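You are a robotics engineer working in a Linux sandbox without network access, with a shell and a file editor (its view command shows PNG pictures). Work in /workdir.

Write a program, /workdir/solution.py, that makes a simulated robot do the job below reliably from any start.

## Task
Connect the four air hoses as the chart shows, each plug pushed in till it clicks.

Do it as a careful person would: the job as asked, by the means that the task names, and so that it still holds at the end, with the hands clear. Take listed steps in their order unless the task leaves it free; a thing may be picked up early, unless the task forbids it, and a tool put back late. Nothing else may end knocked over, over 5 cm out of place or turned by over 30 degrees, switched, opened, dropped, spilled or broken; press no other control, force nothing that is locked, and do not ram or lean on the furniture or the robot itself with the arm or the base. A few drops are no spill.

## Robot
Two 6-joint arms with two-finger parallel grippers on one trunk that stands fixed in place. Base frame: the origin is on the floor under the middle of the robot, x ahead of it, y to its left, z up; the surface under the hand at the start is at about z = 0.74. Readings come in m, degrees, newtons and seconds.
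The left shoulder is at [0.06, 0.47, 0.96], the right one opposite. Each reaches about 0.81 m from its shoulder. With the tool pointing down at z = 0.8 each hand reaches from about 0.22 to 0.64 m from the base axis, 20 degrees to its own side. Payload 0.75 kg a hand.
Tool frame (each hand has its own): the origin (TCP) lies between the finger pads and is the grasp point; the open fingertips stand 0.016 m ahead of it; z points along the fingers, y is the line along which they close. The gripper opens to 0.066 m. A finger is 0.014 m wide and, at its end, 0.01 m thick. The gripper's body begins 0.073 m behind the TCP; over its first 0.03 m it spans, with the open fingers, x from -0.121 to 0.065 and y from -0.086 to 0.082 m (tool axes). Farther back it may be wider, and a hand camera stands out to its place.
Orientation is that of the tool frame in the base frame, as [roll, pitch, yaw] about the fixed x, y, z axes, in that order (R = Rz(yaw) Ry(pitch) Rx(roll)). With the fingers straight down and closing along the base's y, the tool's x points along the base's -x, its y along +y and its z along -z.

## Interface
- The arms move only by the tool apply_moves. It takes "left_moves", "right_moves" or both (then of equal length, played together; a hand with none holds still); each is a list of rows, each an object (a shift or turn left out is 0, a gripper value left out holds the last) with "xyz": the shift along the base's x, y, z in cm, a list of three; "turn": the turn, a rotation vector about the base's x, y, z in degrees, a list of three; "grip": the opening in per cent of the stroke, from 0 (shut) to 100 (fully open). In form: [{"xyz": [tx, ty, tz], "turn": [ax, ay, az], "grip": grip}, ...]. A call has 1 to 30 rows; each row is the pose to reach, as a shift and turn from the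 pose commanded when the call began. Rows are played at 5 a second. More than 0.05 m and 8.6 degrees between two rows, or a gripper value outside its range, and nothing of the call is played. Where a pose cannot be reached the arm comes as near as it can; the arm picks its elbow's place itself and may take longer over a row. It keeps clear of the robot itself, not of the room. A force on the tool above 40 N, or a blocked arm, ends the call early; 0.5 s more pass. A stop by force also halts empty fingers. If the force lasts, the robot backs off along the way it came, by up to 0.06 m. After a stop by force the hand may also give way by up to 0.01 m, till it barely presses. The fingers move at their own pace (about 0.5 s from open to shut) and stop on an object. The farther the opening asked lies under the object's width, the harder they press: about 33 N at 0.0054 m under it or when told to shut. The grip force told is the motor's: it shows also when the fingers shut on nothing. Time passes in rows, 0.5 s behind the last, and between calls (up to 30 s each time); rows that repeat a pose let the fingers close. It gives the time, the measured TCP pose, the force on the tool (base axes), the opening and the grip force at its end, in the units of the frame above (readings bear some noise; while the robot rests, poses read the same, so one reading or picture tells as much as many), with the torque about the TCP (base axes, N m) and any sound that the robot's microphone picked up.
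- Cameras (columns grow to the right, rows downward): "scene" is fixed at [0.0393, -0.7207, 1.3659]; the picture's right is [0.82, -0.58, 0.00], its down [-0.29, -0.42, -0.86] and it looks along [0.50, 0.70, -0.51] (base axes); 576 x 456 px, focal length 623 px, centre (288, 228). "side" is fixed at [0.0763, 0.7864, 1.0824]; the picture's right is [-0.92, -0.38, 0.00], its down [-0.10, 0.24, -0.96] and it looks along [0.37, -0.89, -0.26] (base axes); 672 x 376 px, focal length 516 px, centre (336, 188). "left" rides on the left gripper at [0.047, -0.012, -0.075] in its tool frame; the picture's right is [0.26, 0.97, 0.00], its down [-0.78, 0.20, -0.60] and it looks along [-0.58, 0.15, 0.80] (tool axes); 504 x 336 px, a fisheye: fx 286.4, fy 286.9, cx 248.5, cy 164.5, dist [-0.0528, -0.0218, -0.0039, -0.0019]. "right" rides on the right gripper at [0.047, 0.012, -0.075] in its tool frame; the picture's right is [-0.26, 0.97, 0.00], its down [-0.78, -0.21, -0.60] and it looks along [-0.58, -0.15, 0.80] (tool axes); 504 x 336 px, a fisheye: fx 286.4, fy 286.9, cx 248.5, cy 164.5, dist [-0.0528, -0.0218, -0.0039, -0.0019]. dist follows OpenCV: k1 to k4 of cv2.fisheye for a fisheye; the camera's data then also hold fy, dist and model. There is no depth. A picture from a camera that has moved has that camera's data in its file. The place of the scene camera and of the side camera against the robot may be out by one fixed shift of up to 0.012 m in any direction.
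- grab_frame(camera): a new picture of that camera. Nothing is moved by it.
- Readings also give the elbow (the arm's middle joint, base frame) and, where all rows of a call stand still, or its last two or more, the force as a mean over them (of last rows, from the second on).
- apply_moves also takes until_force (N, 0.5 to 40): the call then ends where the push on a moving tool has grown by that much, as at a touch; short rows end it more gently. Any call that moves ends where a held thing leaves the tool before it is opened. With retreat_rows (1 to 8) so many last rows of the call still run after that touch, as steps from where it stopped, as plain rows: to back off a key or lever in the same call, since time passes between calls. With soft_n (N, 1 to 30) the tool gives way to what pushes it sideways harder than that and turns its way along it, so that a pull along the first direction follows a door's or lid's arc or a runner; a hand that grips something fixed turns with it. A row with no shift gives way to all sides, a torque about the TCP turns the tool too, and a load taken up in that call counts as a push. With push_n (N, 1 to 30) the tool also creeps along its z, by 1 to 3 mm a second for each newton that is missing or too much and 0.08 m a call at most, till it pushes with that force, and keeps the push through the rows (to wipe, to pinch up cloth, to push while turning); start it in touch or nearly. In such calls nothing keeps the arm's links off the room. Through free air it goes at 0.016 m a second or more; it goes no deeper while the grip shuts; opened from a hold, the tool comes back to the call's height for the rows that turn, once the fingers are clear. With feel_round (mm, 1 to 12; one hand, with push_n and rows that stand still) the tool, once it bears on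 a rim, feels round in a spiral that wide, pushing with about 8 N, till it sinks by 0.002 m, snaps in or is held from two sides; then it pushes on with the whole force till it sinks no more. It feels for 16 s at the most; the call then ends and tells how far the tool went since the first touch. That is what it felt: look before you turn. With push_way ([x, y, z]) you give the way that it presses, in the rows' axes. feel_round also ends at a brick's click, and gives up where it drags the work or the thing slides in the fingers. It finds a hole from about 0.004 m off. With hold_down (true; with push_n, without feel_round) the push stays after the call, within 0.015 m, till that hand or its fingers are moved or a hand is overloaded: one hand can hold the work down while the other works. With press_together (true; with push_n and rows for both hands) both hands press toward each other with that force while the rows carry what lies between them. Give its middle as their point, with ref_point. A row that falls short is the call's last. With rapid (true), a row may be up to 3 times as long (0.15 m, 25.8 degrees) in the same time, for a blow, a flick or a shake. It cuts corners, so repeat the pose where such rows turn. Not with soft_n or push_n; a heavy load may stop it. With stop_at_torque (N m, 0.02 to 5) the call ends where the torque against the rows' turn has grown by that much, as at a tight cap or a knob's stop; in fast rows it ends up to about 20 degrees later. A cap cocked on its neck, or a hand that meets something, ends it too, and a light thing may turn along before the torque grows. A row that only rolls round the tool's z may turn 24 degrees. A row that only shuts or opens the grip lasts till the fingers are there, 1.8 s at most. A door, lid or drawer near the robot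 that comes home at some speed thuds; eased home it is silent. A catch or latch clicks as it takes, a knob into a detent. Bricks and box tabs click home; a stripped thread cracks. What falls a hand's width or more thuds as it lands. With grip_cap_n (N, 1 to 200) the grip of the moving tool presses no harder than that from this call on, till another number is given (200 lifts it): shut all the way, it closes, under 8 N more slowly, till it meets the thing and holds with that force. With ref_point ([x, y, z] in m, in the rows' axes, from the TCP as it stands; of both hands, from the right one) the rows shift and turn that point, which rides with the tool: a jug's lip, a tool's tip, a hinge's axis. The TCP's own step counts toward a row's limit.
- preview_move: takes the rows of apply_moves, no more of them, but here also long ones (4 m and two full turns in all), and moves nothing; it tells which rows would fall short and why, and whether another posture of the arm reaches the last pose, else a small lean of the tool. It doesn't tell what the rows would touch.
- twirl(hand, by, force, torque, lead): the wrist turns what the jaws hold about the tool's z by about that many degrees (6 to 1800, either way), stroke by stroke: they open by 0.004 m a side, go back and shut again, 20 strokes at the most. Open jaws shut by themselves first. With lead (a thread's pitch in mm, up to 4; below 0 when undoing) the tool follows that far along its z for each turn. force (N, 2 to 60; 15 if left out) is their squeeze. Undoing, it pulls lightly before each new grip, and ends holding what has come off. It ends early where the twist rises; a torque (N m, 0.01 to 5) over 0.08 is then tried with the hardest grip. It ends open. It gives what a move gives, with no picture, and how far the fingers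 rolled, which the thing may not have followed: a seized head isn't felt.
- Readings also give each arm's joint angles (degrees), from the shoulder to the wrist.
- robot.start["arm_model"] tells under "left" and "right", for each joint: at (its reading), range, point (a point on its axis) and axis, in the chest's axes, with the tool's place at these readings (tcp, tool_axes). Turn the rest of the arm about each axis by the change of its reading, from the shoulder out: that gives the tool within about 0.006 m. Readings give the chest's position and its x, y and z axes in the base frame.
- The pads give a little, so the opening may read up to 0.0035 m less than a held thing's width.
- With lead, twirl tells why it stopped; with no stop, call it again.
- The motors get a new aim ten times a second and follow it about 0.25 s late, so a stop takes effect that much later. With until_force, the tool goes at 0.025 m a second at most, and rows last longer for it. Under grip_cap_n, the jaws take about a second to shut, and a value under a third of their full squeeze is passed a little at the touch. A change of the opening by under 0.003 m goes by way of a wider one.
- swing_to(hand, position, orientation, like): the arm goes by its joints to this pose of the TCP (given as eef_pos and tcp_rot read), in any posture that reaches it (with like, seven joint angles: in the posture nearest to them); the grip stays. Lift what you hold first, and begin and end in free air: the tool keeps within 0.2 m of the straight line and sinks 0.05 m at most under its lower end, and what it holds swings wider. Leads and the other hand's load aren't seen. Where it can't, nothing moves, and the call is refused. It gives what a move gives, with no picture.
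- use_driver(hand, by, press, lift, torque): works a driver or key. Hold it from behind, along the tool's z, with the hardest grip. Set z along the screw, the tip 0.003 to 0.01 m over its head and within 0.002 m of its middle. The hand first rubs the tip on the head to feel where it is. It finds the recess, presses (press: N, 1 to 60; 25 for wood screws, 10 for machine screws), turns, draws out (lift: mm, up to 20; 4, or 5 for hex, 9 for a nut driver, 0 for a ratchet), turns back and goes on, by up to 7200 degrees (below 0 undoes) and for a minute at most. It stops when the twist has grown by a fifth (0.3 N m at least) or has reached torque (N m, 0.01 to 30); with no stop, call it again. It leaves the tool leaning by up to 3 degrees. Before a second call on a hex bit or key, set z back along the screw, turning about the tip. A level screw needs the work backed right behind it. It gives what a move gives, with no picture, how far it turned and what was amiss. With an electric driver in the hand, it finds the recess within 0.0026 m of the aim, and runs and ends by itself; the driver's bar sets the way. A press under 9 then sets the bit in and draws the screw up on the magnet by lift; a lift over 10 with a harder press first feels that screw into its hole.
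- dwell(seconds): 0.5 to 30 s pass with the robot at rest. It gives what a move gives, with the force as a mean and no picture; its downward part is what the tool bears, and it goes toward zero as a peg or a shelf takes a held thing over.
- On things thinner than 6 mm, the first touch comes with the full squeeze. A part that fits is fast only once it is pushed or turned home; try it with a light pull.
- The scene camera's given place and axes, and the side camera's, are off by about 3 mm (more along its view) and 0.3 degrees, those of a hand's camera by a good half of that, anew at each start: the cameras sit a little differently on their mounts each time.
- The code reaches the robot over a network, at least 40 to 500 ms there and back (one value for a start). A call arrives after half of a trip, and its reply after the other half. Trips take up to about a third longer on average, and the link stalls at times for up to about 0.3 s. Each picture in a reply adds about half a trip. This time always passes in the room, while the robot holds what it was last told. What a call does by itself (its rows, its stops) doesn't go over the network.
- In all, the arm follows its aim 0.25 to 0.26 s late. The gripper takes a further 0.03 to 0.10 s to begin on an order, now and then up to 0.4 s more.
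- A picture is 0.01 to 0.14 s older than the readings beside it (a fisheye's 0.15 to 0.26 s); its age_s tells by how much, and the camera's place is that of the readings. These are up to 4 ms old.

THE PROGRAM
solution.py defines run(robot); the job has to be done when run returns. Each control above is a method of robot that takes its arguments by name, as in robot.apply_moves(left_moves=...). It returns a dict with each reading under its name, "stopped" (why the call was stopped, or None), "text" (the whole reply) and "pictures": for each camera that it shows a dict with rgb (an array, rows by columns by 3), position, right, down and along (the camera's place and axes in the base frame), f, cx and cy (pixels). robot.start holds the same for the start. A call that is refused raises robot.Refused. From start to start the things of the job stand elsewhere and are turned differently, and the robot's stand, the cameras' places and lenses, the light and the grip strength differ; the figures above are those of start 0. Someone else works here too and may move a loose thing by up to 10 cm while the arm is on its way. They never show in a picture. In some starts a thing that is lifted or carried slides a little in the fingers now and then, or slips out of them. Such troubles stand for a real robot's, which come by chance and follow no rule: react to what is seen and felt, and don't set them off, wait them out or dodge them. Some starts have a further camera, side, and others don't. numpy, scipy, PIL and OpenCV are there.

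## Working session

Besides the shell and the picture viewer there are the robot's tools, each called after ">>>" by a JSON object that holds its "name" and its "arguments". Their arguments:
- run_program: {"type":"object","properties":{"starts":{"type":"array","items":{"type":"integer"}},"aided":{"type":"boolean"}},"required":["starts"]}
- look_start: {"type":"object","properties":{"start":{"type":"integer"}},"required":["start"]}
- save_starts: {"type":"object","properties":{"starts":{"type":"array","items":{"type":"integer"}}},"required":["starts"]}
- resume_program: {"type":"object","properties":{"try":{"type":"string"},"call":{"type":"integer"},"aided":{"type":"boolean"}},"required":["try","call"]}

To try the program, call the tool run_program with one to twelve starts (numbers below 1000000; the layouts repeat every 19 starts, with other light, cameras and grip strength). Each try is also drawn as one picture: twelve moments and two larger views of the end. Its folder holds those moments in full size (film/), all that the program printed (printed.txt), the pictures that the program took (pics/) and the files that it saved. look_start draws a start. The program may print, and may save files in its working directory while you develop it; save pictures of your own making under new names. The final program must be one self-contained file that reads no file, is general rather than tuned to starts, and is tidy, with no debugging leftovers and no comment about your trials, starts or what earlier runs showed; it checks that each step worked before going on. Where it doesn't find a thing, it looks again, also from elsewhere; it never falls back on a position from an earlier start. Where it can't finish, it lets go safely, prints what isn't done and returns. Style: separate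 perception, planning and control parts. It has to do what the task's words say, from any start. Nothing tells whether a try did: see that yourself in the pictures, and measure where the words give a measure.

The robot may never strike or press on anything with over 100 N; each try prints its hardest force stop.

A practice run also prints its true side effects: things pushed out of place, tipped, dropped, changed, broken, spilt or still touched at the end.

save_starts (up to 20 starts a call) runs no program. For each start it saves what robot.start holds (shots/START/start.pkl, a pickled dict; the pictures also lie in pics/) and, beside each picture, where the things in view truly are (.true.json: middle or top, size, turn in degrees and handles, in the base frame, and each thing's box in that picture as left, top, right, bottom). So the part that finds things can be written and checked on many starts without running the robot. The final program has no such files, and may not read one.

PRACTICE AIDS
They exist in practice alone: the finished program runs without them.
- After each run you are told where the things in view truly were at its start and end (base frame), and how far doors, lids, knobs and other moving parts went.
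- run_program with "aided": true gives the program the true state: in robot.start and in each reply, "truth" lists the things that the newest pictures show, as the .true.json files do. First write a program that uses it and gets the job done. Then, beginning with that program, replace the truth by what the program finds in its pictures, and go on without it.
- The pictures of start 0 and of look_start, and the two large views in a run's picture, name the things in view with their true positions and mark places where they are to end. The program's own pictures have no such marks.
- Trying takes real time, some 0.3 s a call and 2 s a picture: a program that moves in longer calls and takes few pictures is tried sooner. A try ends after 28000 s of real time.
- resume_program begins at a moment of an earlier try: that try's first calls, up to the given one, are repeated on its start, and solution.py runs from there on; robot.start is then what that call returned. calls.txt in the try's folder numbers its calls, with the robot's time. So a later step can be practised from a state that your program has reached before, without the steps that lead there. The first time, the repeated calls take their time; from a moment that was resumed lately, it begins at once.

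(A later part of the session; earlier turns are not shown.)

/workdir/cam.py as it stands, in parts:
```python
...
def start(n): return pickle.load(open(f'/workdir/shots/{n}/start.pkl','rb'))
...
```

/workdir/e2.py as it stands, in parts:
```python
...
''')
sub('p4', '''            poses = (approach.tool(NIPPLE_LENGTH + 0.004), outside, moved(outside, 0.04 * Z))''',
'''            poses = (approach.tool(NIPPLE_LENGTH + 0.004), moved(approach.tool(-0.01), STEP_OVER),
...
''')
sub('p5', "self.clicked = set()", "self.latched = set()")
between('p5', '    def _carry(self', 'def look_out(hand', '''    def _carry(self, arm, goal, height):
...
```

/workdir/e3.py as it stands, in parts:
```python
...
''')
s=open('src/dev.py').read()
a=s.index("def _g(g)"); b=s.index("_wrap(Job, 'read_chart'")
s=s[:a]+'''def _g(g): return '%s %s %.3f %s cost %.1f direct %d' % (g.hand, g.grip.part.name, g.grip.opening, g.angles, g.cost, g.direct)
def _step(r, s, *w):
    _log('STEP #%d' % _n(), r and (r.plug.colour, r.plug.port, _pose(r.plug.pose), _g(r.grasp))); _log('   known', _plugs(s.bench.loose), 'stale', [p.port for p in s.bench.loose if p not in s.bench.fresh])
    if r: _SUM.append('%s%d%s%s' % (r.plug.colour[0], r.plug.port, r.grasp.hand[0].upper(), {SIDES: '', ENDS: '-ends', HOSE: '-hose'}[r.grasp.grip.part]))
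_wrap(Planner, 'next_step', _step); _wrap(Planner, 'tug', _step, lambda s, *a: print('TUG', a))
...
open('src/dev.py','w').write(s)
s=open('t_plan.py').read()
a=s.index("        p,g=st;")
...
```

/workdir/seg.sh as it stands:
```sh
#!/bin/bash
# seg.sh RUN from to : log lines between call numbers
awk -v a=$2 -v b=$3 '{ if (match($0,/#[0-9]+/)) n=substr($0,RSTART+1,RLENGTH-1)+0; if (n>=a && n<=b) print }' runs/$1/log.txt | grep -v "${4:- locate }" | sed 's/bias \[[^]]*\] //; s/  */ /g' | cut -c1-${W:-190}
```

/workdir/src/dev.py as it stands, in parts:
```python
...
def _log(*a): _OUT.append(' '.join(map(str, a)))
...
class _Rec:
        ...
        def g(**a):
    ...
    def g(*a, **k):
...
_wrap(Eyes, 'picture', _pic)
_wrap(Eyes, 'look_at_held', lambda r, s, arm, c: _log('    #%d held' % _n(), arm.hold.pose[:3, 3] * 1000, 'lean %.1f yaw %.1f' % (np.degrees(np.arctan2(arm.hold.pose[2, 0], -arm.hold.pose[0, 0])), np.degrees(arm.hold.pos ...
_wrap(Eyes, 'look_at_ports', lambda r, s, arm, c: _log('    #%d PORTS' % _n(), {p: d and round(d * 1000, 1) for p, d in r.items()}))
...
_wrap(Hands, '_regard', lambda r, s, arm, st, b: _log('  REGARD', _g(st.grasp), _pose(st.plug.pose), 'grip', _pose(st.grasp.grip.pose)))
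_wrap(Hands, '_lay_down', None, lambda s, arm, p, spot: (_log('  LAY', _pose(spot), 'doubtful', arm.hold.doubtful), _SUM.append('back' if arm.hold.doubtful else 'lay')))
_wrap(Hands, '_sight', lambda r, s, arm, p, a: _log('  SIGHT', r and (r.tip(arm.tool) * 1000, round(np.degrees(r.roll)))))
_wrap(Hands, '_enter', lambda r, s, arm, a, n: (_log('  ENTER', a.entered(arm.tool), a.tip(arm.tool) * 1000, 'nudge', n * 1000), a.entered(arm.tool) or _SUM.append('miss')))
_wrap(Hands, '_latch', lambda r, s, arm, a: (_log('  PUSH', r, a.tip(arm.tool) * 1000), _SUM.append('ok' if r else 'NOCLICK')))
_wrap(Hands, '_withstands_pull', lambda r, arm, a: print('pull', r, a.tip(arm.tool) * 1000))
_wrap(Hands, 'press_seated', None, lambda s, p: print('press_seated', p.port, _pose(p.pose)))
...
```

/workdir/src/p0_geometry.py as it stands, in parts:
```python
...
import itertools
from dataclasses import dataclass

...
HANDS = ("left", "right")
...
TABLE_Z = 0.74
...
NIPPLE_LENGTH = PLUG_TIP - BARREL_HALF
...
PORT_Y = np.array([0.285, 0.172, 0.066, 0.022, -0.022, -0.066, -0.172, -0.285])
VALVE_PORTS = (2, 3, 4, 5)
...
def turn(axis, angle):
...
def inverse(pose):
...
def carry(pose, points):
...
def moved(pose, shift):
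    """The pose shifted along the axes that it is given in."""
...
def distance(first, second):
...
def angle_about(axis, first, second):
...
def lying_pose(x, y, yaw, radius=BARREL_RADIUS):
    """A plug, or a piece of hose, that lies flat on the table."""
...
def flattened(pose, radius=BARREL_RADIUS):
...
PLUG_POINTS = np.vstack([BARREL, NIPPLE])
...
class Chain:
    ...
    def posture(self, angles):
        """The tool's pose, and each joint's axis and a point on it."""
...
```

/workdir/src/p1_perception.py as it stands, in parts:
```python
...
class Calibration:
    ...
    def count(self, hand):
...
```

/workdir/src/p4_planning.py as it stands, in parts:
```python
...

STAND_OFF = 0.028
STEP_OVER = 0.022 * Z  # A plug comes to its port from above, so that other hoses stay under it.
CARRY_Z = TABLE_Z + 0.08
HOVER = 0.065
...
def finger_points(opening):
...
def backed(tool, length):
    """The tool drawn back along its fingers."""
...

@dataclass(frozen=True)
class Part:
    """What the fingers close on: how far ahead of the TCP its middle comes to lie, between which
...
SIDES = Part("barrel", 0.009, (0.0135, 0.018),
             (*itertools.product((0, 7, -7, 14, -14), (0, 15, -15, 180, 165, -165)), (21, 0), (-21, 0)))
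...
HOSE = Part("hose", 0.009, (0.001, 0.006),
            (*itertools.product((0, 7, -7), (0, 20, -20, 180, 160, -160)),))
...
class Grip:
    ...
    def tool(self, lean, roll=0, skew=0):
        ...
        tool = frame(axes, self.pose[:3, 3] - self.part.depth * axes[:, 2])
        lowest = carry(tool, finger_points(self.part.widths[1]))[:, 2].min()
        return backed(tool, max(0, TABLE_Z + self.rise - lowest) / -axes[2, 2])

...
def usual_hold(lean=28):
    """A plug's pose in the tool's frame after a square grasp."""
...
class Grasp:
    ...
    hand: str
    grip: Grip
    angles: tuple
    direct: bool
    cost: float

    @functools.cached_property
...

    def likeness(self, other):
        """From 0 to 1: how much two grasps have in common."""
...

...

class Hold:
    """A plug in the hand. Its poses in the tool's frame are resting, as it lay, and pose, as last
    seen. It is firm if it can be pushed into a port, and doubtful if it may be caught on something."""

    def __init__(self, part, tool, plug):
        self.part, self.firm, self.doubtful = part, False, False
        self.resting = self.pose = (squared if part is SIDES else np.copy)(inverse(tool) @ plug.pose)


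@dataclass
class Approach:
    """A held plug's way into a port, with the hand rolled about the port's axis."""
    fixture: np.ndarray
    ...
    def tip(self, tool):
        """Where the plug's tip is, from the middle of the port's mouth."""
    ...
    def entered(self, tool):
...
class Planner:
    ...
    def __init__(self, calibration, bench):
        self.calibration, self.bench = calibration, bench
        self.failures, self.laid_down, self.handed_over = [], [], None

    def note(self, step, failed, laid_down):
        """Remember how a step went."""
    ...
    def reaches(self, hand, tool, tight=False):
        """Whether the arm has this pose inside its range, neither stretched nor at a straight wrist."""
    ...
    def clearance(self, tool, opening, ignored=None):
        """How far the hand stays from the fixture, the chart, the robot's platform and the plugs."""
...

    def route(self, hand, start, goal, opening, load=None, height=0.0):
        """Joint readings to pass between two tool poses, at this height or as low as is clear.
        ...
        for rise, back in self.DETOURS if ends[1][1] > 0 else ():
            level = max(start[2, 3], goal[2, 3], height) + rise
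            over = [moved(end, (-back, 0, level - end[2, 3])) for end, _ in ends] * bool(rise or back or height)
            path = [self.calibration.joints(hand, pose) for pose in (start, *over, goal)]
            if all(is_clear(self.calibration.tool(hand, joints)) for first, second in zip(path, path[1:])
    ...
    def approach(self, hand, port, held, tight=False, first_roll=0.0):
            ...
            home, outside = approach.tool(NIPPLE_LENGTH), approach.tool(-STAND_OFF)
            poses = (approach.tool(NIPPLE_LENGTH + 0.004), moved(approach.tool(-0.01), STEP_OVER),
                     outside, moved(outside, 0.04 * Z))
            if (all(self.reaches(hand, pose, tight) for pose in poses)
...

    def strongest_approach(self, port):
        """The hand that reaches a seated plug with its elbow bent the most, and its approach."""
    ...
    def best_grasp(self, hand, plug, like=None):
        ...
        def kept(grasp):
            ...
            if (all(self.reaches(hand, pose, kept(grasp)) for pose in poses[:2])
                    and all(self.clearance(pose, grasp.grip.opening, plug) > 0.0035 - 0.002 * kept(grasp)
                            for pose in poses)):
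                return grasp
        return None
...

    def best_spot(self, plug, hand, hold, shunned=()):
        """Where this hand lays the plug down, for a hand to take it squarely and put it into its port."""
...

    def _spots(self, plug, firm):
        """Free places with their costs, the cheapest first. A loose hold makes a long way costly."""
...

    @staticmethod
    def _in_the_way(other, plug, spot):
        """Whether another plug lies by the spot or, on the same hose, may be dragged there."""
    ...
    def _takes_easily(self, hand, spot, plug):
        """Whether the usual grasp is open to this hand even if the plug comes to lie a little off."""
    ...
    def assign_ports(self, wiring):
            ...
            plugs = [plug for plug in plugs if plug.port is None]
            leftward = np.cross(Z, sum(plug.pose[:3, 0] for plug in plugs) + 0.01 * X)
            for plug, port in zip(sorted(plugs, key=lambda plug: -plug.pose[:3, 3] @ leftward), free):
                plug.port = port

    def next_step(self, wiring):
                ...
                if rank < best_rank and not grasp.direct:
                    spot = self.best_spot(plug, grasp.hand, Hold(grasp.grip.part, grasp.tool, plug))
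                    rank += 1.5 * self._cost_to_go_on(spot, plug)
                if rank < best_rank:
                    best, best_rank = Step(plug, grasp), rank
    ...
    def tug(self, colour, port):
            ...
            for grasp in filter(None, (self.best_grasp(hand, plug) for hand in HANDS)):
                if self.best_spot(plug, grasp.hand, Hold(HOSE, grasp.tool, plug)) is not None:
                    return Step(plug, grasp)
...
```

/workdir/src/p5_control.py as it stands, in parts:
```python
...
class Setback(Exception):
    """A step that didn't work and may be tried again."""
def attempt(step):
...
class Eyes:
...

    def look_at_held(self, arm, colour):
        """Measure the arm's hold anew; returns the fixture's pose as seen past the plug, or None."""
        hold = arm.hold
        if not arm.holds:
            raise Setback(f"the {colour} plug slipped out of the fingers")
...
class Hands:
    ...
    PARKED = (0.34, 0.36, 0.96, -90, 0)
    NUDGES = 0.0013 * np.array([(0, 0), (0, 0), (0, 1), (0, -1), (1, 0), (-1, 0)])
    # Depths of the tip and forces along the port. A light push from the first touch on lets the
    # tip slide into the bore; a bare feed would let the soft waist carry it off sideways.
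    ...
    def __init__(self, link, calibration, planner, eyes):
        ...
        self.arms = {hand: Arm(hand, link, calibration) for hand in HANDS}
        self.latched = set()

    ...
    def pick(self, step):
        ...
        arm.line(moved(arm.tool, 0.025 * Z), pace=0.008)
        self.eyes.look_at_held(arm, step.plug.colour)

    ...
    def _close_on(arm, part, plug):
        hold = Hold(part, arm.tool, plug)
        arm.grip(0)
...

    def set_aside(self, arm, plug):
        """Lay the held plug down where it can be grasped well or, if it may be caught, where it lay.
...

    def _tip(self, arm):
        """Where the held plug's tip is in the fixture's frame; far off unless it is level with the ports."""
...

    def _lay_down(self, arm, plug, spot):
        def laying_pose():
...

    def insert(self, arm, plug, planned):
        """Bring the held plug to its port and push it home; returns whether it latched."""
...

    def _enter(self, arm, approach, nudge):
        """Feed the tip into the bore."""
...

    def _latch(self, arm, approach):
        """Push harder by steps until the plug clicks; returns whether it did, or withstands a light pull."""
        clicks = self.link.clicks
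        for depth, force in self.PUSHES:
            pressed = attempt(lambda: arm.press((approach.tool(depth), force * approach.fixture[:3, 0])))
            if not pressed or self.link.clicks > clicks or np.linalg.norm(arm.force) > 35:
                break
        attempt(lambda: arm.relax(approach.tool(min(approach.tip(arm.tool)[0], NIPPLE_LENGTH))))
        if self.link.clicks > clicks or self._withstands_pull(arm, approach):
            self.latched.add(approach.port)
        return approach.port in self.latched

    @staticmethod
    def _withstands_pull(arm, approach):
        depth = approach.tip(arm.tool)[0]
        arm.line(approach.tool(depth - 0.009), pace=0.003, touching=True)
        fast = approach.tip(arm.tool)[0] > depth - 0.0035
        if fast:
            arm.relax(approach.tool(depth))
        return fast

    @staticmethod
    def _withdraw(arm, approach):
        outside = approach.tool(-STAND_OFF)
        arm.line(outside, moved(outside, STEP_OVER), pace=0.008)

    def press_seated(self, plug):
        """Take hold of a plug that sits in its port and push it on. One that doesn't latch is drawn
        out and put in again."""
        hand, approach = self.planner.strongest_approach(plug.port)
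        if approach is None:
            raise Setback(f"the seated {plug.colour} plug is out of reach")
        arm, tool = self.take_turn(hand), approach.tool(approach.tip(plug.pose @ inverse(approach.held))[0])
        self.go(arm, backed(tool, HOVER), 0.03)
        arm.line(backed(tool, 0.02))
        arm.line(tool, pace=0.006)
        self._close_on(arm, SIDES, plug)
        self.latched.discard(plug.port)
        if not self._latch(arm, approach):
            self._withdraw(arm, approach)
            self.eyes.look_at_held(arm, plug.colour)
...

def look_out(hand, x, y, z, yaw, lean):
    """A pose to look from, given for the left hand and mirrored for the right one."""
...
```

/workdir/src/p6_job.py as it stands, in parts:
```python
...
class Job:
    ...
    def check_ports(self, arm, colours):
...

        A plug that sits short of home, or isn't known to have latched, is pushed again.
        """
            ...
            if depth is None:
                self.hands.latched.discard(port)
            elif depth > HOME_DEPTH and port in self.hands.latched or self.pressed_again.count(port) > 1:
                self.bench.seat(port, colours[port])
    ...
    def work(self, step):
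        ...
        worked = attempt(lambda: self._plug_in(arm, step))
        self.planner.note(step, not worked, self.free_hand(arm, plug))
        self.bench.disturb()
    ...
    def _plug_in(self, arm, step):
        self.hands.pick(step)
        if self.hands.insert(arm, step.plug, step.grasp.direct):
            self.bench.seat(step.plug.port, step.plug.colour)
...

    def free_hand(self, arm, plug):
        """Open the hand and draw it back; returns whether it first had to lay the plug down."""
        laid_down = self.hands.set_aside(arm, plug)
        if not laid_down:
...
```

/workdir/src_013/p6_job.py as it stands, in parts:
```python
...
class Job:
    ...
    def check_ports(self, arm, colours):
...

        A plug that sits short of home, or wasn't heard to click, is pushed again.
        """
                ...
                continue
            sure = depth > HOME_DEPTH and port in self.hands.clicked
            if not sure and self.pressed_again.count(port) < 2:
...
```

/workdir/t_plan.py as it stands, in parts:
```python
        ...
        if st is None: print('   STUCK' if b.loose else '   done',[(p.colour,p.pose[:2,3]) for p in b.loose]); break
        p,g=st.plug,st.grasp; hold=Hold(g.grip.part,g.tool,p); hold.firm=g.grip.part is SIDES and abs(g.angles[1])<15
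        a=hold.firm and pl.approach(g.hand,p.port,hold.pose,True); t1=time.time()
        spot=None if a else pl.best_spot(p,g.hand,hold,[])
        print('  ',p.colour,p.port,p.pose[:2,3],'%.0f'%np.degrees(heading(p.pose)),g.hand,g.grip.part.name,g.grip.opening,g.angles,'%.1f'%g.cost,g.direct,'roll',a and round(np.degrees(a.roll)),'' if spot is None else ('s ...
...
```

```bash
cd /workdir && cat > e4.py <<'EOF'
from sub import *
sub('p4', '''STAND_OFF = 0.028
STEP_OVER = 0.022 * Z  # A plug comes to its port from above, so that other hoses stay under it.
''', '''STAND_OFF = 0.018
''')
sub('p4', "lowest = carry(tool, finger_points(self.part.widths[1]))[:, 2].min()", "lowest = carry(tool, finger_points(0))[:, 2].min()")
between('p4', 'class Hold:', '@dataclass\nclass Approach', '''class Hold:
    """A plug in the hand, taken with the tool at the pose tool. Its poses in the tool's frame are
    resting, as it lay, and pose, as last seen. It is firm if it can be pushed into a port, and
    doubtful if it may be caught on something."""

    def __init__(self, hand, tool, part, plug):
        self.hand, self.tool, self.part, self.plug = hand, tool, part, plug
        self.resting = self.pose = (squared if part is SIDES else np.copy)(inverse(tool) @ plug.pose)
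        self.firm = self.doubtful = False


''')
sub('p4', '''    def likeness(self, other):''', '''    def hold(self, plug):
        return Hold(self.hand, self.tool, self.grip.part, plug)

    def likeness(self, other):''')
sub('p4', '''    grip: Grip
    angles: tuple
    direct: bool
    cost: float
''', '''    grip: Grip
    angles: tuple
    direct: bool
    cost: float = 0.0
''')
sub('p4', '''        self.failures, self.laid_down, self.handed_over = [], [], None
''', '''        self.failures, self.laid_down, self.handed_over = [], [], None
        self.first_headings = {}
''')
sub('p4', '''    def route(self, hand''', '''    def highest(self, hand, tool, most):
        """The pose raised as far as the hand reaches, up to this much."""
        poses = [moved(tool, rise * Z) for rise in np.linspace(most, 0, 6)]
        return next((pose for pose in poses if self.reaches(hand, pose, tight=True)), tool)

    def keeps_hose_free(self, hold, goal):
        """Whether the wrist gets to the goal the way round that doesn't wind the hose about the fingers."""
        slack = turn(Z, self.first_headings.get(hold.plug.colour, 0) / 3) @ X

        def winding(tool):
            joints = self.calibration.joints(hold.hand, tool)
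            axes = self.calibration.chains[hold.hand].posture(joints)[1]
            return axes[:, 2] @ joints - angle_about(Z, slack, (tool @ hold.resting)[:3, 0])

        return abs(winding(goal) - winding(hold.tool)) < np.pi

    def route(self, hand''')
sub('p4', '''            level = max(start[2, 3], goal[2, 3], height) + rise
            over = [moved(end, (-back, 0, level - end[2, 3])) for end, _ in ends] * bool(rise or back or height)
''', '''            level = max(start[2, 3], goal[2, 3], height) + rise if rise or back else height
            over = [moved(end, (-back, 0, max(0, level - end[2, 3]))) for end, _ in ends] * bool(level)
''')
sub('p4', '''            poses = (approach.tool(NIPPLE_LENGTH + 0.004), moved(approach.tool(-0.01), STEP_OVER),
                     outside, moved(outside, 0.04 * Z))''', '''            poses = (approach.tool(NIPPLE_LENGTH + 0.004), outside, moved(outside, 0.04 * Z))''')
sub('p4', '''    def strongest_approach(self''', '''    def approach_with(self, hold, tight=False):
        """The way into its port for a plug as it is held, or None."""
        approach = self.approach(hold.hand, hold.plug.port, hold.pose, tight)
        return approach if approach and self.keeps_hose_free(hold, approach.tool(0)) else None

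    def strongest_approach(self''')
sub('p4', '''                    and all(self.clearance(pose, grasp.grip.opening, plug) > 0.0035 - 0.002 * kept(grasp)
                            for pose in poses)):''', '''                    and all(self.clearance(pose, grasp.grip.opening, plug) > 0.0035 - 0.002 * kept(grasp)
                            for pose in poses)
                    and (not grasp.direct or self.approach_with(grasp.hold(plug), tight=True))):''')
between('p4', '    def best_spot(self', '    def _spots(self', '''    def best_spot(self, hold, shunned=()):
        """Where to lay the held plug down, for a hand to take it squarely and put it into its port."""
        best, best_cost = None, np.inf
        for cost, *place in self._spots(hold.plug, hold.firm):
            if cost >= best_cost:
                break
            spot = lying_pose(*place)
            tool = spot @ inverse(hold.resting)
            if (all(distance(spot, other) > 0.045 for other in shunned)
                    and self.reaches(hold.hand, tool) and self.reaches(hold.hand, moved(tool, 0.07 * Z))
                    and self.clearance(tool, hold.part.widths[1] + 0.012, hold.plug) > 0.012
                    and self.keeps_hose_free(hold, tool)):
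                cost += self._cost_to_go_on(spot, hold.plug)
                if cost < best_cost:
                    best, best_cost = spot, cost
        return best

    def _cost_to_go_on(self, spot, plug):
        """Nothing if a hand can take the plug from this spot to its port, more if it only can take it."""
        able = [hand for hand in HANDS if spot is not None and self._takes_easily(hand, spot, plug)]
        if any(self.approach_with(Hold(hand, spot @ inverse(usual_hold()), SIDES, replace(plug, pose=spot)))
               for hand in able):
            return 0
        return self.HAND_OVER_COST * (1 if able else 3)

''')
sub('p0', 'from dataclasses import dataclass', 'from dataclasses import dataclass, replace')
sub('p4', '''            leftward = np.cross(Z, sum(plug.pose[:3, 0] for plug in plugs) + 0.01 * X)
            for plug, port in zip(sorted(plugs, key=lambda plug: -plug.pose[:3, 3] @ leftward), free):
                plug.port = port
''', '''            ahead = sum(plug.pose[:3, 0] for plug in plugs) + 0.01 * X
            for plug, port in zip(sorted(plugs, key=lambda plug: plug.pose[:3, 3] @ np.cross(ahead, Z)), free):
                plug.port = port
                self.first_headings.setdefault(colour, angle_about(Z, X, ahead))
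''')
sub('p4', '''                    spot = self.best_spot(plug, grasp.hand, Hold(grasp.grip.part, grasp.tool, plug))
                    rank += 1.5 * self._cost_to_go_on(spot, plug)
''', '''                    rank += 1.5 * self._cost_to_go_on(self.best_spot(grasp.hold(plug)), plug)
''')
sub('p4', "if self.best_spot(plug, grasp.hand, Hold(HOSE, grasp.tool, plug)) is not None:", "if self.best_spot(grasp.hold(plug)) is not None:")

# control
sub('p5', '''    def look_at_held(self, arm, colour):
        """Measure the arm's hold anew; returns the fixture's pose as seen past the plug, or None."""
        hold = arm.hold
''', '''    def look_at_held(self, arm):
        """Measure the arm's hold anew; returns the fixture's pose as seen past the plug, or None."""
        hold, colour = arm.hold, arm.hold.plug.colour
''')
sub('p5', "    NUDGES = 0.0013 * np.array([(0, 0), (0, 0), (0, 1), (0, -1), (1, 0), (-1, 0)])\n",
 "    NUDGES = 0.001 * np.array([(0, 0.5), (0, 1.2), (0, 0), (0, -0.9), (1.3, 0.4), (-1.3, 0.4)])\n")
sub('p5', "self.eyes.look_at_held(arm, step.plug.colour)", "self.eyes.look_at_held(arm)")
sub('p5', "hold = Hold(part, arm.tool, plug)", "hold = Hold(arm.hand, arm.tool, part, plug)")
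between('p5', '    def set_aside(self', '    def _tip(self', '''    def set_aside(self, arm):
        """Lay a held plug down where it can be grasped well or, if it may be caught, where it lay.
        Returns whether one was laid down. One that sticks in a port is left there."""
        shunned = []
        while arm.holds and len(shunned) < 3 and self._tip(arm)[0] < 0.003:
            spot = None if arm.hold.doubtful else self.planner.best_spot(arm.hold, shunned)
            shunned.append(flattened(arm.hold.plug.pose) if spot is None else spot)
            if attempt(lambda: self._lay_down(arm, shunned[-1])):
                return True
        return False

''')
between('p5', '    def _lay_down(self', '    @staticmethod\n    def let_go', '''    def _lay_down(self, arm, spot):
        hold = arm.hold

        def laying_pose():
            tool = spot @ inverse(hold.resting)
            lowest = min(carry(tool, finger_points(hold.part.widths[1]))[:, 2].min() - 0.001,
                         carry(tool @ hold.pose, PLUG_POINTS)[:, 2].min() + 0.002)
            return moved(tool, max(0, TABLE_Z - lowest) * Z)

        if self._tip(arm)[0] > -0.008:
            arm.line(moved(arm.tool, -STAND_OFF * X), pace=0.006)
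        height = min(CARRY_Z, TABLE_Z + 0.03 + 0.3 * distance(arm.tool, laying_pose()))
        self._carry(arm, moved(laying_pose(), 0.022 * Z), height)
        self.eyes.look_at_held(arm)
        arm.line(laying_pose(), pace=0.006, touching=True)
        if arm.tool[2, 3] > laying_pose()[2, 3] + 0.008 and not hold.doubtful:
            arm.line(moved(arm.tool, 0.015 * Z))
            raise Setback(f"something lies under the {hold.plug.colour} plug")
        hold.plug.pose = spot
        self.let_go(arm)

''')
between('p5', '    def insert(self', '    def _enter(self', '''    def insert(self, arm, planned):
        """Bring the held plug to its port and push it home; returns whether it stays in the port."""
        approach = arm.hold.firm and self.planner.approach_with(arm.hold, tight=planned)
        for nudge in self.NUDGES:
            if approach:
                self._come_before_port(arm, approach)
                approach = self._sight(arm, approach)
            if approach:
                arm.line(approach.tool(-0.007, nudge), pace=0.008)
                approach = self._sight(arm, approach)
            if not approach:
                return False
            self._enter(arm, approach, nudge)
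            if approach.entered(arm.tool) and self._latch(arm, approach):
                return True
            arm.line(approach.tool(-STAND_OFF), pace=0.008)
        return False

    def _come_before_port(self, arm, approach):
        """Come from above, so that the hoses that are connected stay under the plug, not ahead of it."""
        before = approach.tool(-STAND_OFF)
        rise = 0.1 if approach.port in VALVE_PORTS else 0.04
        self._carry(arm, self.planner.highest(arm.hand, before, rise), CARRY_Z)
        arm.line(before)

    def _sight(self, arm, earlier):
        """The approach anew, by plug and port as one picture shows them."""
        seen = self.eyes.look_at_held(arm)
        approach = arm.hold.firm and self.planner.approach(arm.hand, earlier.port, arm.hold.pose,
                                                           True, earlier.roll)
        if approach:
            mouths = [carry(fixture, PORT_Y[approach.port] * Y)
                      for fixture in (approach.fixture, earlier.fixture if seen is None else seen)]
            approach.fixture = moved(approach.fixture, mouths[1] - mouths[0])
        return approach

''')
between('p5', '    def _latch(self', 'def look_out(hand', '''    def _latch(self, arm, approach):
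        """Push harder by steps until the plug clicks; returns whether it did or else sticks."""
        clicks = self.link.clicks
        for depth, force in self.PUSHES:
            pressed = attempt(lambda: arm.press((approach.tool(depth), force * approach.fixture[:3, 0])))
            if not pressed or self.link.clicks > clicks or np.linalg.norm(arm.force) > 35:
                break
        attempt(lambda: arm.relax(approach.tool(min(approach.tip(arm.tool)[0], NIPPLE_LENGTH))))
        if self.link.clicks > clicks:
            self.clicked.add(approach.port)
        return self.link.clicks > clicks or self._sticks(arm, approach)

    @staticmethod
    def _sticks(arm, approach):
        """Whether the plug withstands a light pull."""
        depth = approach.tip(arm.tool)[0]
        arm.line(approach.tool(depth - 0.009), pace=0.003, touching=True)
        sticks = approach.tip(arm.tool)[0] > depth - 0.0035
        if sticks:
            arm.relax(approach.tool(depth))
        return sticks

    def press_seated(self, plug):
        """Take hold of a plug that sits in its port and push it on. One that neither clicks nor
        sticks is drawn out and put in again."""
        hand, approach = self.planner.strongest_approach(plug.port)
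        if approach is None:
            raise Setback(f"the seated {plug.colour} plug is out of reach")
        arm, tool = self.take_turn(hand), approach.tool(approach.tip(plug.pose @ inverse(approach.held))[0])
        self.go(arm, backed(tool, HOVER), 0.03)
        arm.line(backed(tool, 0.02))
        arm.line(tool, pace=0.006)
        self._close_on(arm, SIDES, plug)
        if not self._latch(arm, approach):
            self.clicked.discard(plug.port)
            arm.line(approach.tool(-STAND_OFF), pace=0.008)
            self.eyes.look_at_held(arm)
            self.insert(arm, True)


''')
sub('p5', "self.latched = set()", "self.clicked = set()")
s=open('src/p6_job.py').read().replace('hands.latched','hands.clicked').replace("or isn't known to have latched","or wasn't heard to click")
s=s.replace("self.free_hand(arm, plug)","self.free_hand(arm)").replace("def free_hand(self, arm, plug)","def free_hand(self, arm)").replace("set_aside(arm, plug)","set_aside(arm)").replace("insert(arm, step.plug, step.grasp.direct)","insert(arm, step.grasp.direct)").replace("had to lay the plug down","had to lay a plug down").replace("self.pressed_again.count(port) > 1","self.pressed_again.count(port) > 2")
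open('src/p6_job.py','w').write(s)
s=open('src/dev.py').read()
s=s.replace("lambda r, s, arm, c: _log('    #%d held'","lambda r, s, arm: _log('    #%d held'").replace("lambda s, arm, p, spot:","lambda s, arm, spot:").replace("lambda r, s, arm, p, a: _log('  SIGHT'","lambda r, s, arm, a: _log('  SIGHT'").replace("_withstands_pull","_sticks").replace("'ok' if r else 'NOCLICK'","'ok' if a.port in s.clicked else 'NOCLICK'")
open('src/dev.py','w').write(s)
s=open('t_plan.py').read().replace("Hold(g.grip.part,g.tool,p)","g.hold(p)").replace("pl.approach(g.hand,p.port,hold.pose,True)","pl.approach_with(hold,True)").replace("pl.best_spot(p,g.hand,hold,[])","pl.best_spot(hold)")
open('t_plan.py','w').write(s)
EOF
python3 e4.py && ./build.sh && (python3 t_plan.py 0 1 2 3 4 5 6 7 8 9 > v/p1.txt & python3 t_plan.py 10 11 12 13 14 15 16 17 18 > v/p2.txt; wait; cat v/p1.txt v/p2.txt | grep -v "True roll" | cut -c1-150)
```

```text
2396 ../solution.py
layout 0 [0.51 0.  ] 20 [np.int64(6), np.int64(6)] 44
   green 7 [ 0.47 -0.18] 107 right barrel's ends 0.037 (28, 0, -90) 6.0 False roll False ('spot', array([ 0.38, -0.27]), 148) t 1.9
   red 1 [0.44 0.11] -115 left barrel 0.031 (8, 7, 0) 5.7 False roll None ('spot', array([0.38, 0.02]), -119) t 1.6
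   done []
layout 1 [0.51 0.1 ] 20 [np.int64(6), np.int64(6)] 44
   red 1 [0.46 0.24] -86 left barrel's ends 0.037 (28, 0, 90) 6.0 False roll False ('spot', array([0.35, 0.35]), -136) t 1.9
   green 3 [ 0.42 -0.09] 90 right barrel 0.031 (28, 0, 0) 4.0 False roll None ('spot', array([0.39, 0.12]), 42) t 2.9
   done []
layout 2 [ 0.51 -0.05] 20 [np.int64(6), np.int64(6)] 44
   red 5 [0.4  0.13] -68 left barrel 0.031 (28, 0, 0) 4.0 False roll None ('spot', array([ 0.38, -0.09]), -51) t 1.7
   done []
layout 3 [0.51 0.  ] 20 [np.int64(6), np.int64(6)] 44
   done []
layout 4 [ 0.51 -0.1 ] 20 [np.int64(6), np.int64(6)] 44
   blue 4 [0.27 0.04] -80 left barrel 0.031 (22, -7, 0) 5.0 False roll None ('spot', array([ 0.3 , -0.07]), -61) t 1.1
   done []
layout 5 [0.51 0.05] 20 [np.int64(6), np.int64(6)] 44
   red 1 [0.48 0.17] -111 left barrel's ends 0.037 (28, 0, 90) 6.0 False roll False ('spot', array([0.38, 0.26]), -151) t 1.9
   yellow 2 [ 0.29 -0.14] 66 right barrel 0.031 (16, 0, 0) 4.6 False roll None ('spot', array([0.38, 0.09]), 51) t 2.1
   done []
layout 6 [0.51 0.05] 20 [np.int64(6), np.int64(6)] 44
   yellow 2 [ 0.27 -0.14] 124 right barrel 0.031 (28, 0, 0) 4.0 False roll None ('spot', array([0.3 , 0.06]), 71) t 2.3
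   done []
layout 7 [0.51 0.05] 20 [np.int64(6), np.int64(6)] 44
   green 7 [ 0.47 -0.17] 71 right barrel's ends 0.037 (28, 0, -90) 6.0 False roll False ('spot', array([ 0.36, -0.15]), 102) t 2.5
   yellow 2 [ 0.29 -0.09] 103 right barrel 0.031 (28, 0, 0) 4.0 False roll None ('spot', array([0.39, 0.06]), 40) t 2.8
   done []
layout 8 [ 0.51 -0.05] 20 [np.int64(6), np.int64(6)] 44
   green 7 [ 0.44 -0.15] 133 right barrel 0.031 (0, -7, 0) 6.1 False roll None ('spot', array([ 0.35, -0.21]), 160) t 2.3
   done []
layout 9 [0.56 0.  ] 20 [np.int64(6), np.int64(6)] 42
   green 7 [ 0.52 -0.12] 113 right barrel's ends 0.037 (28, 0, -90) 6.0 False roll False ('spot', array([ 0.43, -0.21]), 150) t 2.2
   yellow 2 [ 0.41 -0.06] 102 right barrel 0.031 (28, 0, 0) 4.0 False roll 30  t 4.9
   red 5 [0.41 0.1 ] -61 left barrel 0.031 (28, 0, 0) 4.0 False roll -30  t 2.9
   done []
layout 10 [ 0.51 -0.1 ] 20 [np.int64(6), np.int64(6)] 44
   green 7 [ 0.45 -0.24] 101 right barrel's ends 0.037 (22, 0, -90) 6.3 False roll False ('spot', array([ 0.35, -0.16]), 118) t 1.9
   red 5 [0.38 0.05] -76 left barrel 0.031 (28, 0, 0) 4.0 False roll None ('spot', array([ 0.39, -0.12]), -43) t 0.9
   done []
layout 11 [0.56 0.  ] 20 [np.int64(6), np.int64(6)] 42
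   green 7 [ 0.49 -0.06] 121 right barrel's ends 0.037 (28, 0, -90) 6.0 False roll False ('spot', array([ 0.4 , -0.13]), 154) t 4.3
   yellow 2 [ 0.3  -0.09] 102 right barrel 0.031 (28, 0, 0) 4.0 False roll 30  t 4.6
   red 5 [0.43 0.18] -97 left barrel 0.031 (28, 0, 0) 4.0 False roll -30  t 3.6
   done []
layout 12 [0.56 0.  ] 20 [np.int64(6), np.int64(6)] 42
   red 5 [0.46 0.19] -87 left barrel 0.031 (28, 0, 0) 4.0 False roll -30  t 2.1
   yellow 2 [ 0.34 -0.21] 107 right barrel 0.031 (28, 0, 0) 4.0 False roll 30  t 3.0
   done []
layout 13 [ 0.51 -0.05] 20 [np.int64(6), np.int64(6)] 44
   red 5 [0.41 0.12] -78 left barrel 0.031 (28, 0, 0) 4.0 False roll None ('spot', array([ 0.38, -0.13]), -47) t 1.4
   done []
layout 14 [ 0.51 -0.1 ] 20 [np.int64(6), np.int64(6)] 44
   green 7 [ 0.47 -0.13] 101 right barrel's ends 0.037 (28, 0, -90) 6.0 False roll False ('spot', array([ 0.35, -0.24]), 152) t 1.8
   red 5 [0.39 0.08] -67 left barrel 0.031 (28, 0, 0) 4.0 False roll None ('spot', array([ 0.38, -0.1 ]), -45) t 0.8
   done []
layout 15 [0.56 0.  ] 20 [np.int64(6), np.int64(6)] 42
   red 1 [0.52 0.15] -77 left barrel's ends 0.037 (28, 0, 90) 6.0 False roll False ('spot', array([0.41, 0.12]), -107) t 2.4
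   red 5 [0.47 0.14] -77 left barrel 0.031 (28, 0, 0) 4.0 False roll -30  t 2.6
   yellow 2 [ 0.4  -0.22] 103 right barrel 0.031 (28, 0, 0) 4.0 False roll 30  t 3.1
   done []
layout 16 [ 0.51 -0.05] 20 [np.int64(6), np.int64(6)] 44
   red 1 [0.48 0.1 ] -107 left barrel's ends 0.037 (28, 0, 90) 6.0 False roll False ('spot', array([0.36, 0.21]), -156) t 1.8
   green 7 [ 0.46 -0.21] 108 right barrel's ends 0.037 (22, 0, -90) 6.3 False roll False ('spot', array([ 0.38, -0.3 ]), 147) t 2.1
   red 5 [0.42 0.1 ] -110 left barrel 0.031 (8, 7, 0) 5.7 False roll None ('spot', array([ 0.36, -0.06]), -52) t 1.6
   done []
layout 17 [0.56 0.  ] 20 [np.int64(6), np.int64(6)] 42
   red 1 [0.52 0.18] -94 left barrel's ends 0.037 (28, 0, 90) 6.0 False roll False ('spot', array([0.43, 0.14]), -114) t 1.9
   yellow 2 [ 0.33 -0.19] 58 right barrel 0.031 (16, 0, 0) 4.6 False roll None ('spot', array([0.38, 0.08]), 57) t 3.4
   red 5 [0.47 0.18] -94 left barrel 0.031 (28, 0, 0) 4.0 False roll -30  t 2.8
   done []
layout 18 [ 0.51 -0.1 ] 20 [np.int64(6), np.int64(6)] 44
   red 1 [0.48 0.12] -80 left barrel's ends 0.037 (28, 0, 90) 6.0 False roll False ('spot', array([0.39, 0.08]), -102) t 2.5
   red 5 [0.43 0.12] -75 left barrel 0.031 (28, 0, 0) 4.0 False roll None ('spot', array([ 0.33, -0.15]), -60) t 1.4
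   done []
```

```bash
cd /workdir && ./seg.sh 014_start37 215 232 && python3 t_view.py 014_start37:215,218,220,222,229,231
```

```text
 #215 plugs r5 0.496 0.144 0.748 5 l1.8; g3 0.397 -0.143 0.748 67 l2.5 
STEP #215 ('red', 5, '(0.4957 0.1439 0.7479) yaw 4.7 pitch -0.2', 'left hose 0.020 (28, 0, 0) cost 8.3 direct 0')
 known g3 0.397 -0.143 0.748 67 l2.5; r5 0.496 0.144 0.748 5 l1.8 stale []
 #216 l t=446 [396.76 121.99 813.82] miss [-0.67 1.91 0.09] F [ 1.5 -2.2 4.1] w 0.0198
 #217 plugs 
 #218 l t=448 [413.21 136. 813.99] miss [ 0.2 -0.99 0.25] F [ 6.2 -10.4 -5.3] w 0.0198
 #219 plugs r5 0.495 0.143 0.748 4 l1.9 
 #220 l t=451 [400.29 122.36 812.89] miss [-0.6 0.35 -0.85] F [-5.2 9.9 2.4] w 0.0198
 #221 plugs 
 REGARD left hose 0.020 (28, 0, 0) cost 8.1 direct 0 (0.4950 0.1430 0.7481) yaw 4.2 pitch 0.9 grip (0.4382 0.1363 0.7425) yaw 20.5 pitch 0.0
 #222 l t=454 [423.14 130.07 775.2 ] miss [ 0.68 -0.23 1.19] F [-5.3 7.5 3.7] w 0.0198
 #223 plugs 
 REGARD left hose 0.020 (28, 0, 0) cost 8.2 direct 0 (0.4950 0.1430 0.7481) yaw 4.2 pitch 0.9 grip (0.4374 0.1361 0.7425) yaw 20.2 pitch 0.0
 #224 l t=457 [428.71 132.24 756.59] miss [-1.64 -1.22 0.25] F [-7.8 8.9 7.7] w 0.0204
 #225 grip 0 0.0032 F [-7.3 7.9 7.7] (0.4292 0.1325 0.7566) yaw -159.7 pitch -28.0
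 #226 l t=460 [429.38 132.9 781.34] miss [ 0.23 0.47 -0.17] F [ 7.3 -8.5 -7.4] w 0.0032
 #226 held [-54.15 -12.94 38.45] lean 27.2 yaw -15.9 firm False w 0.0032
 LAY (0.3386 -0.0600 0.7480) yaw -58.7 pitch 0.0 doubtful False
 #227 l t=465 [299.99 -5.2 779.63] miss [ 1.1 0.83 -0.8 ] F [ 0.8 -2.2 3. ] w 0.0032
 #227 held [-54.15 -12.94 38.45] lean 27.2 yaw -15.9 firm False w 0.0032
 #228 l t=467 [299.08 -5.81 759.48] miss [0.2 0.22 1.06] F [-2.6 7.8 4.9] w 0.0032
 #229 grip 0.014199999999999999 0.0142 F [-1.1 7.8 2.5] (0.2994 -0.0066 0.7589) yaw 137.4 pitch -27.4
 #230 l t=470 [283.86 7.31 799.61] miss [-0.15 -0.06 0.84] F [ 4.3 -10.6 -6.2] w 0.0142
 #231 plugs r 0.241 -0.029 0.748 -124 l0.5; g3 0.396 -0.143 0.748 67 l2.3 
STEP #231 ('red', 5, '(0.2406 -0.0294 0.7481) yaw -124.0 pitch -0.2', 'left barrel 0.031 (35, 0, 0) cost 6.3 direct 0')
 known g3 0.396 -0.143 0.748 67 l2.3; r5 0.241 -0.029 0.748 -124 l0.5 stale []
 #232 l t=476 [265.8 10.15 810.51] miss [-0.89 1.18 -0.8 ] F [ 1.3 -1.1 4.5] w 0.031
```

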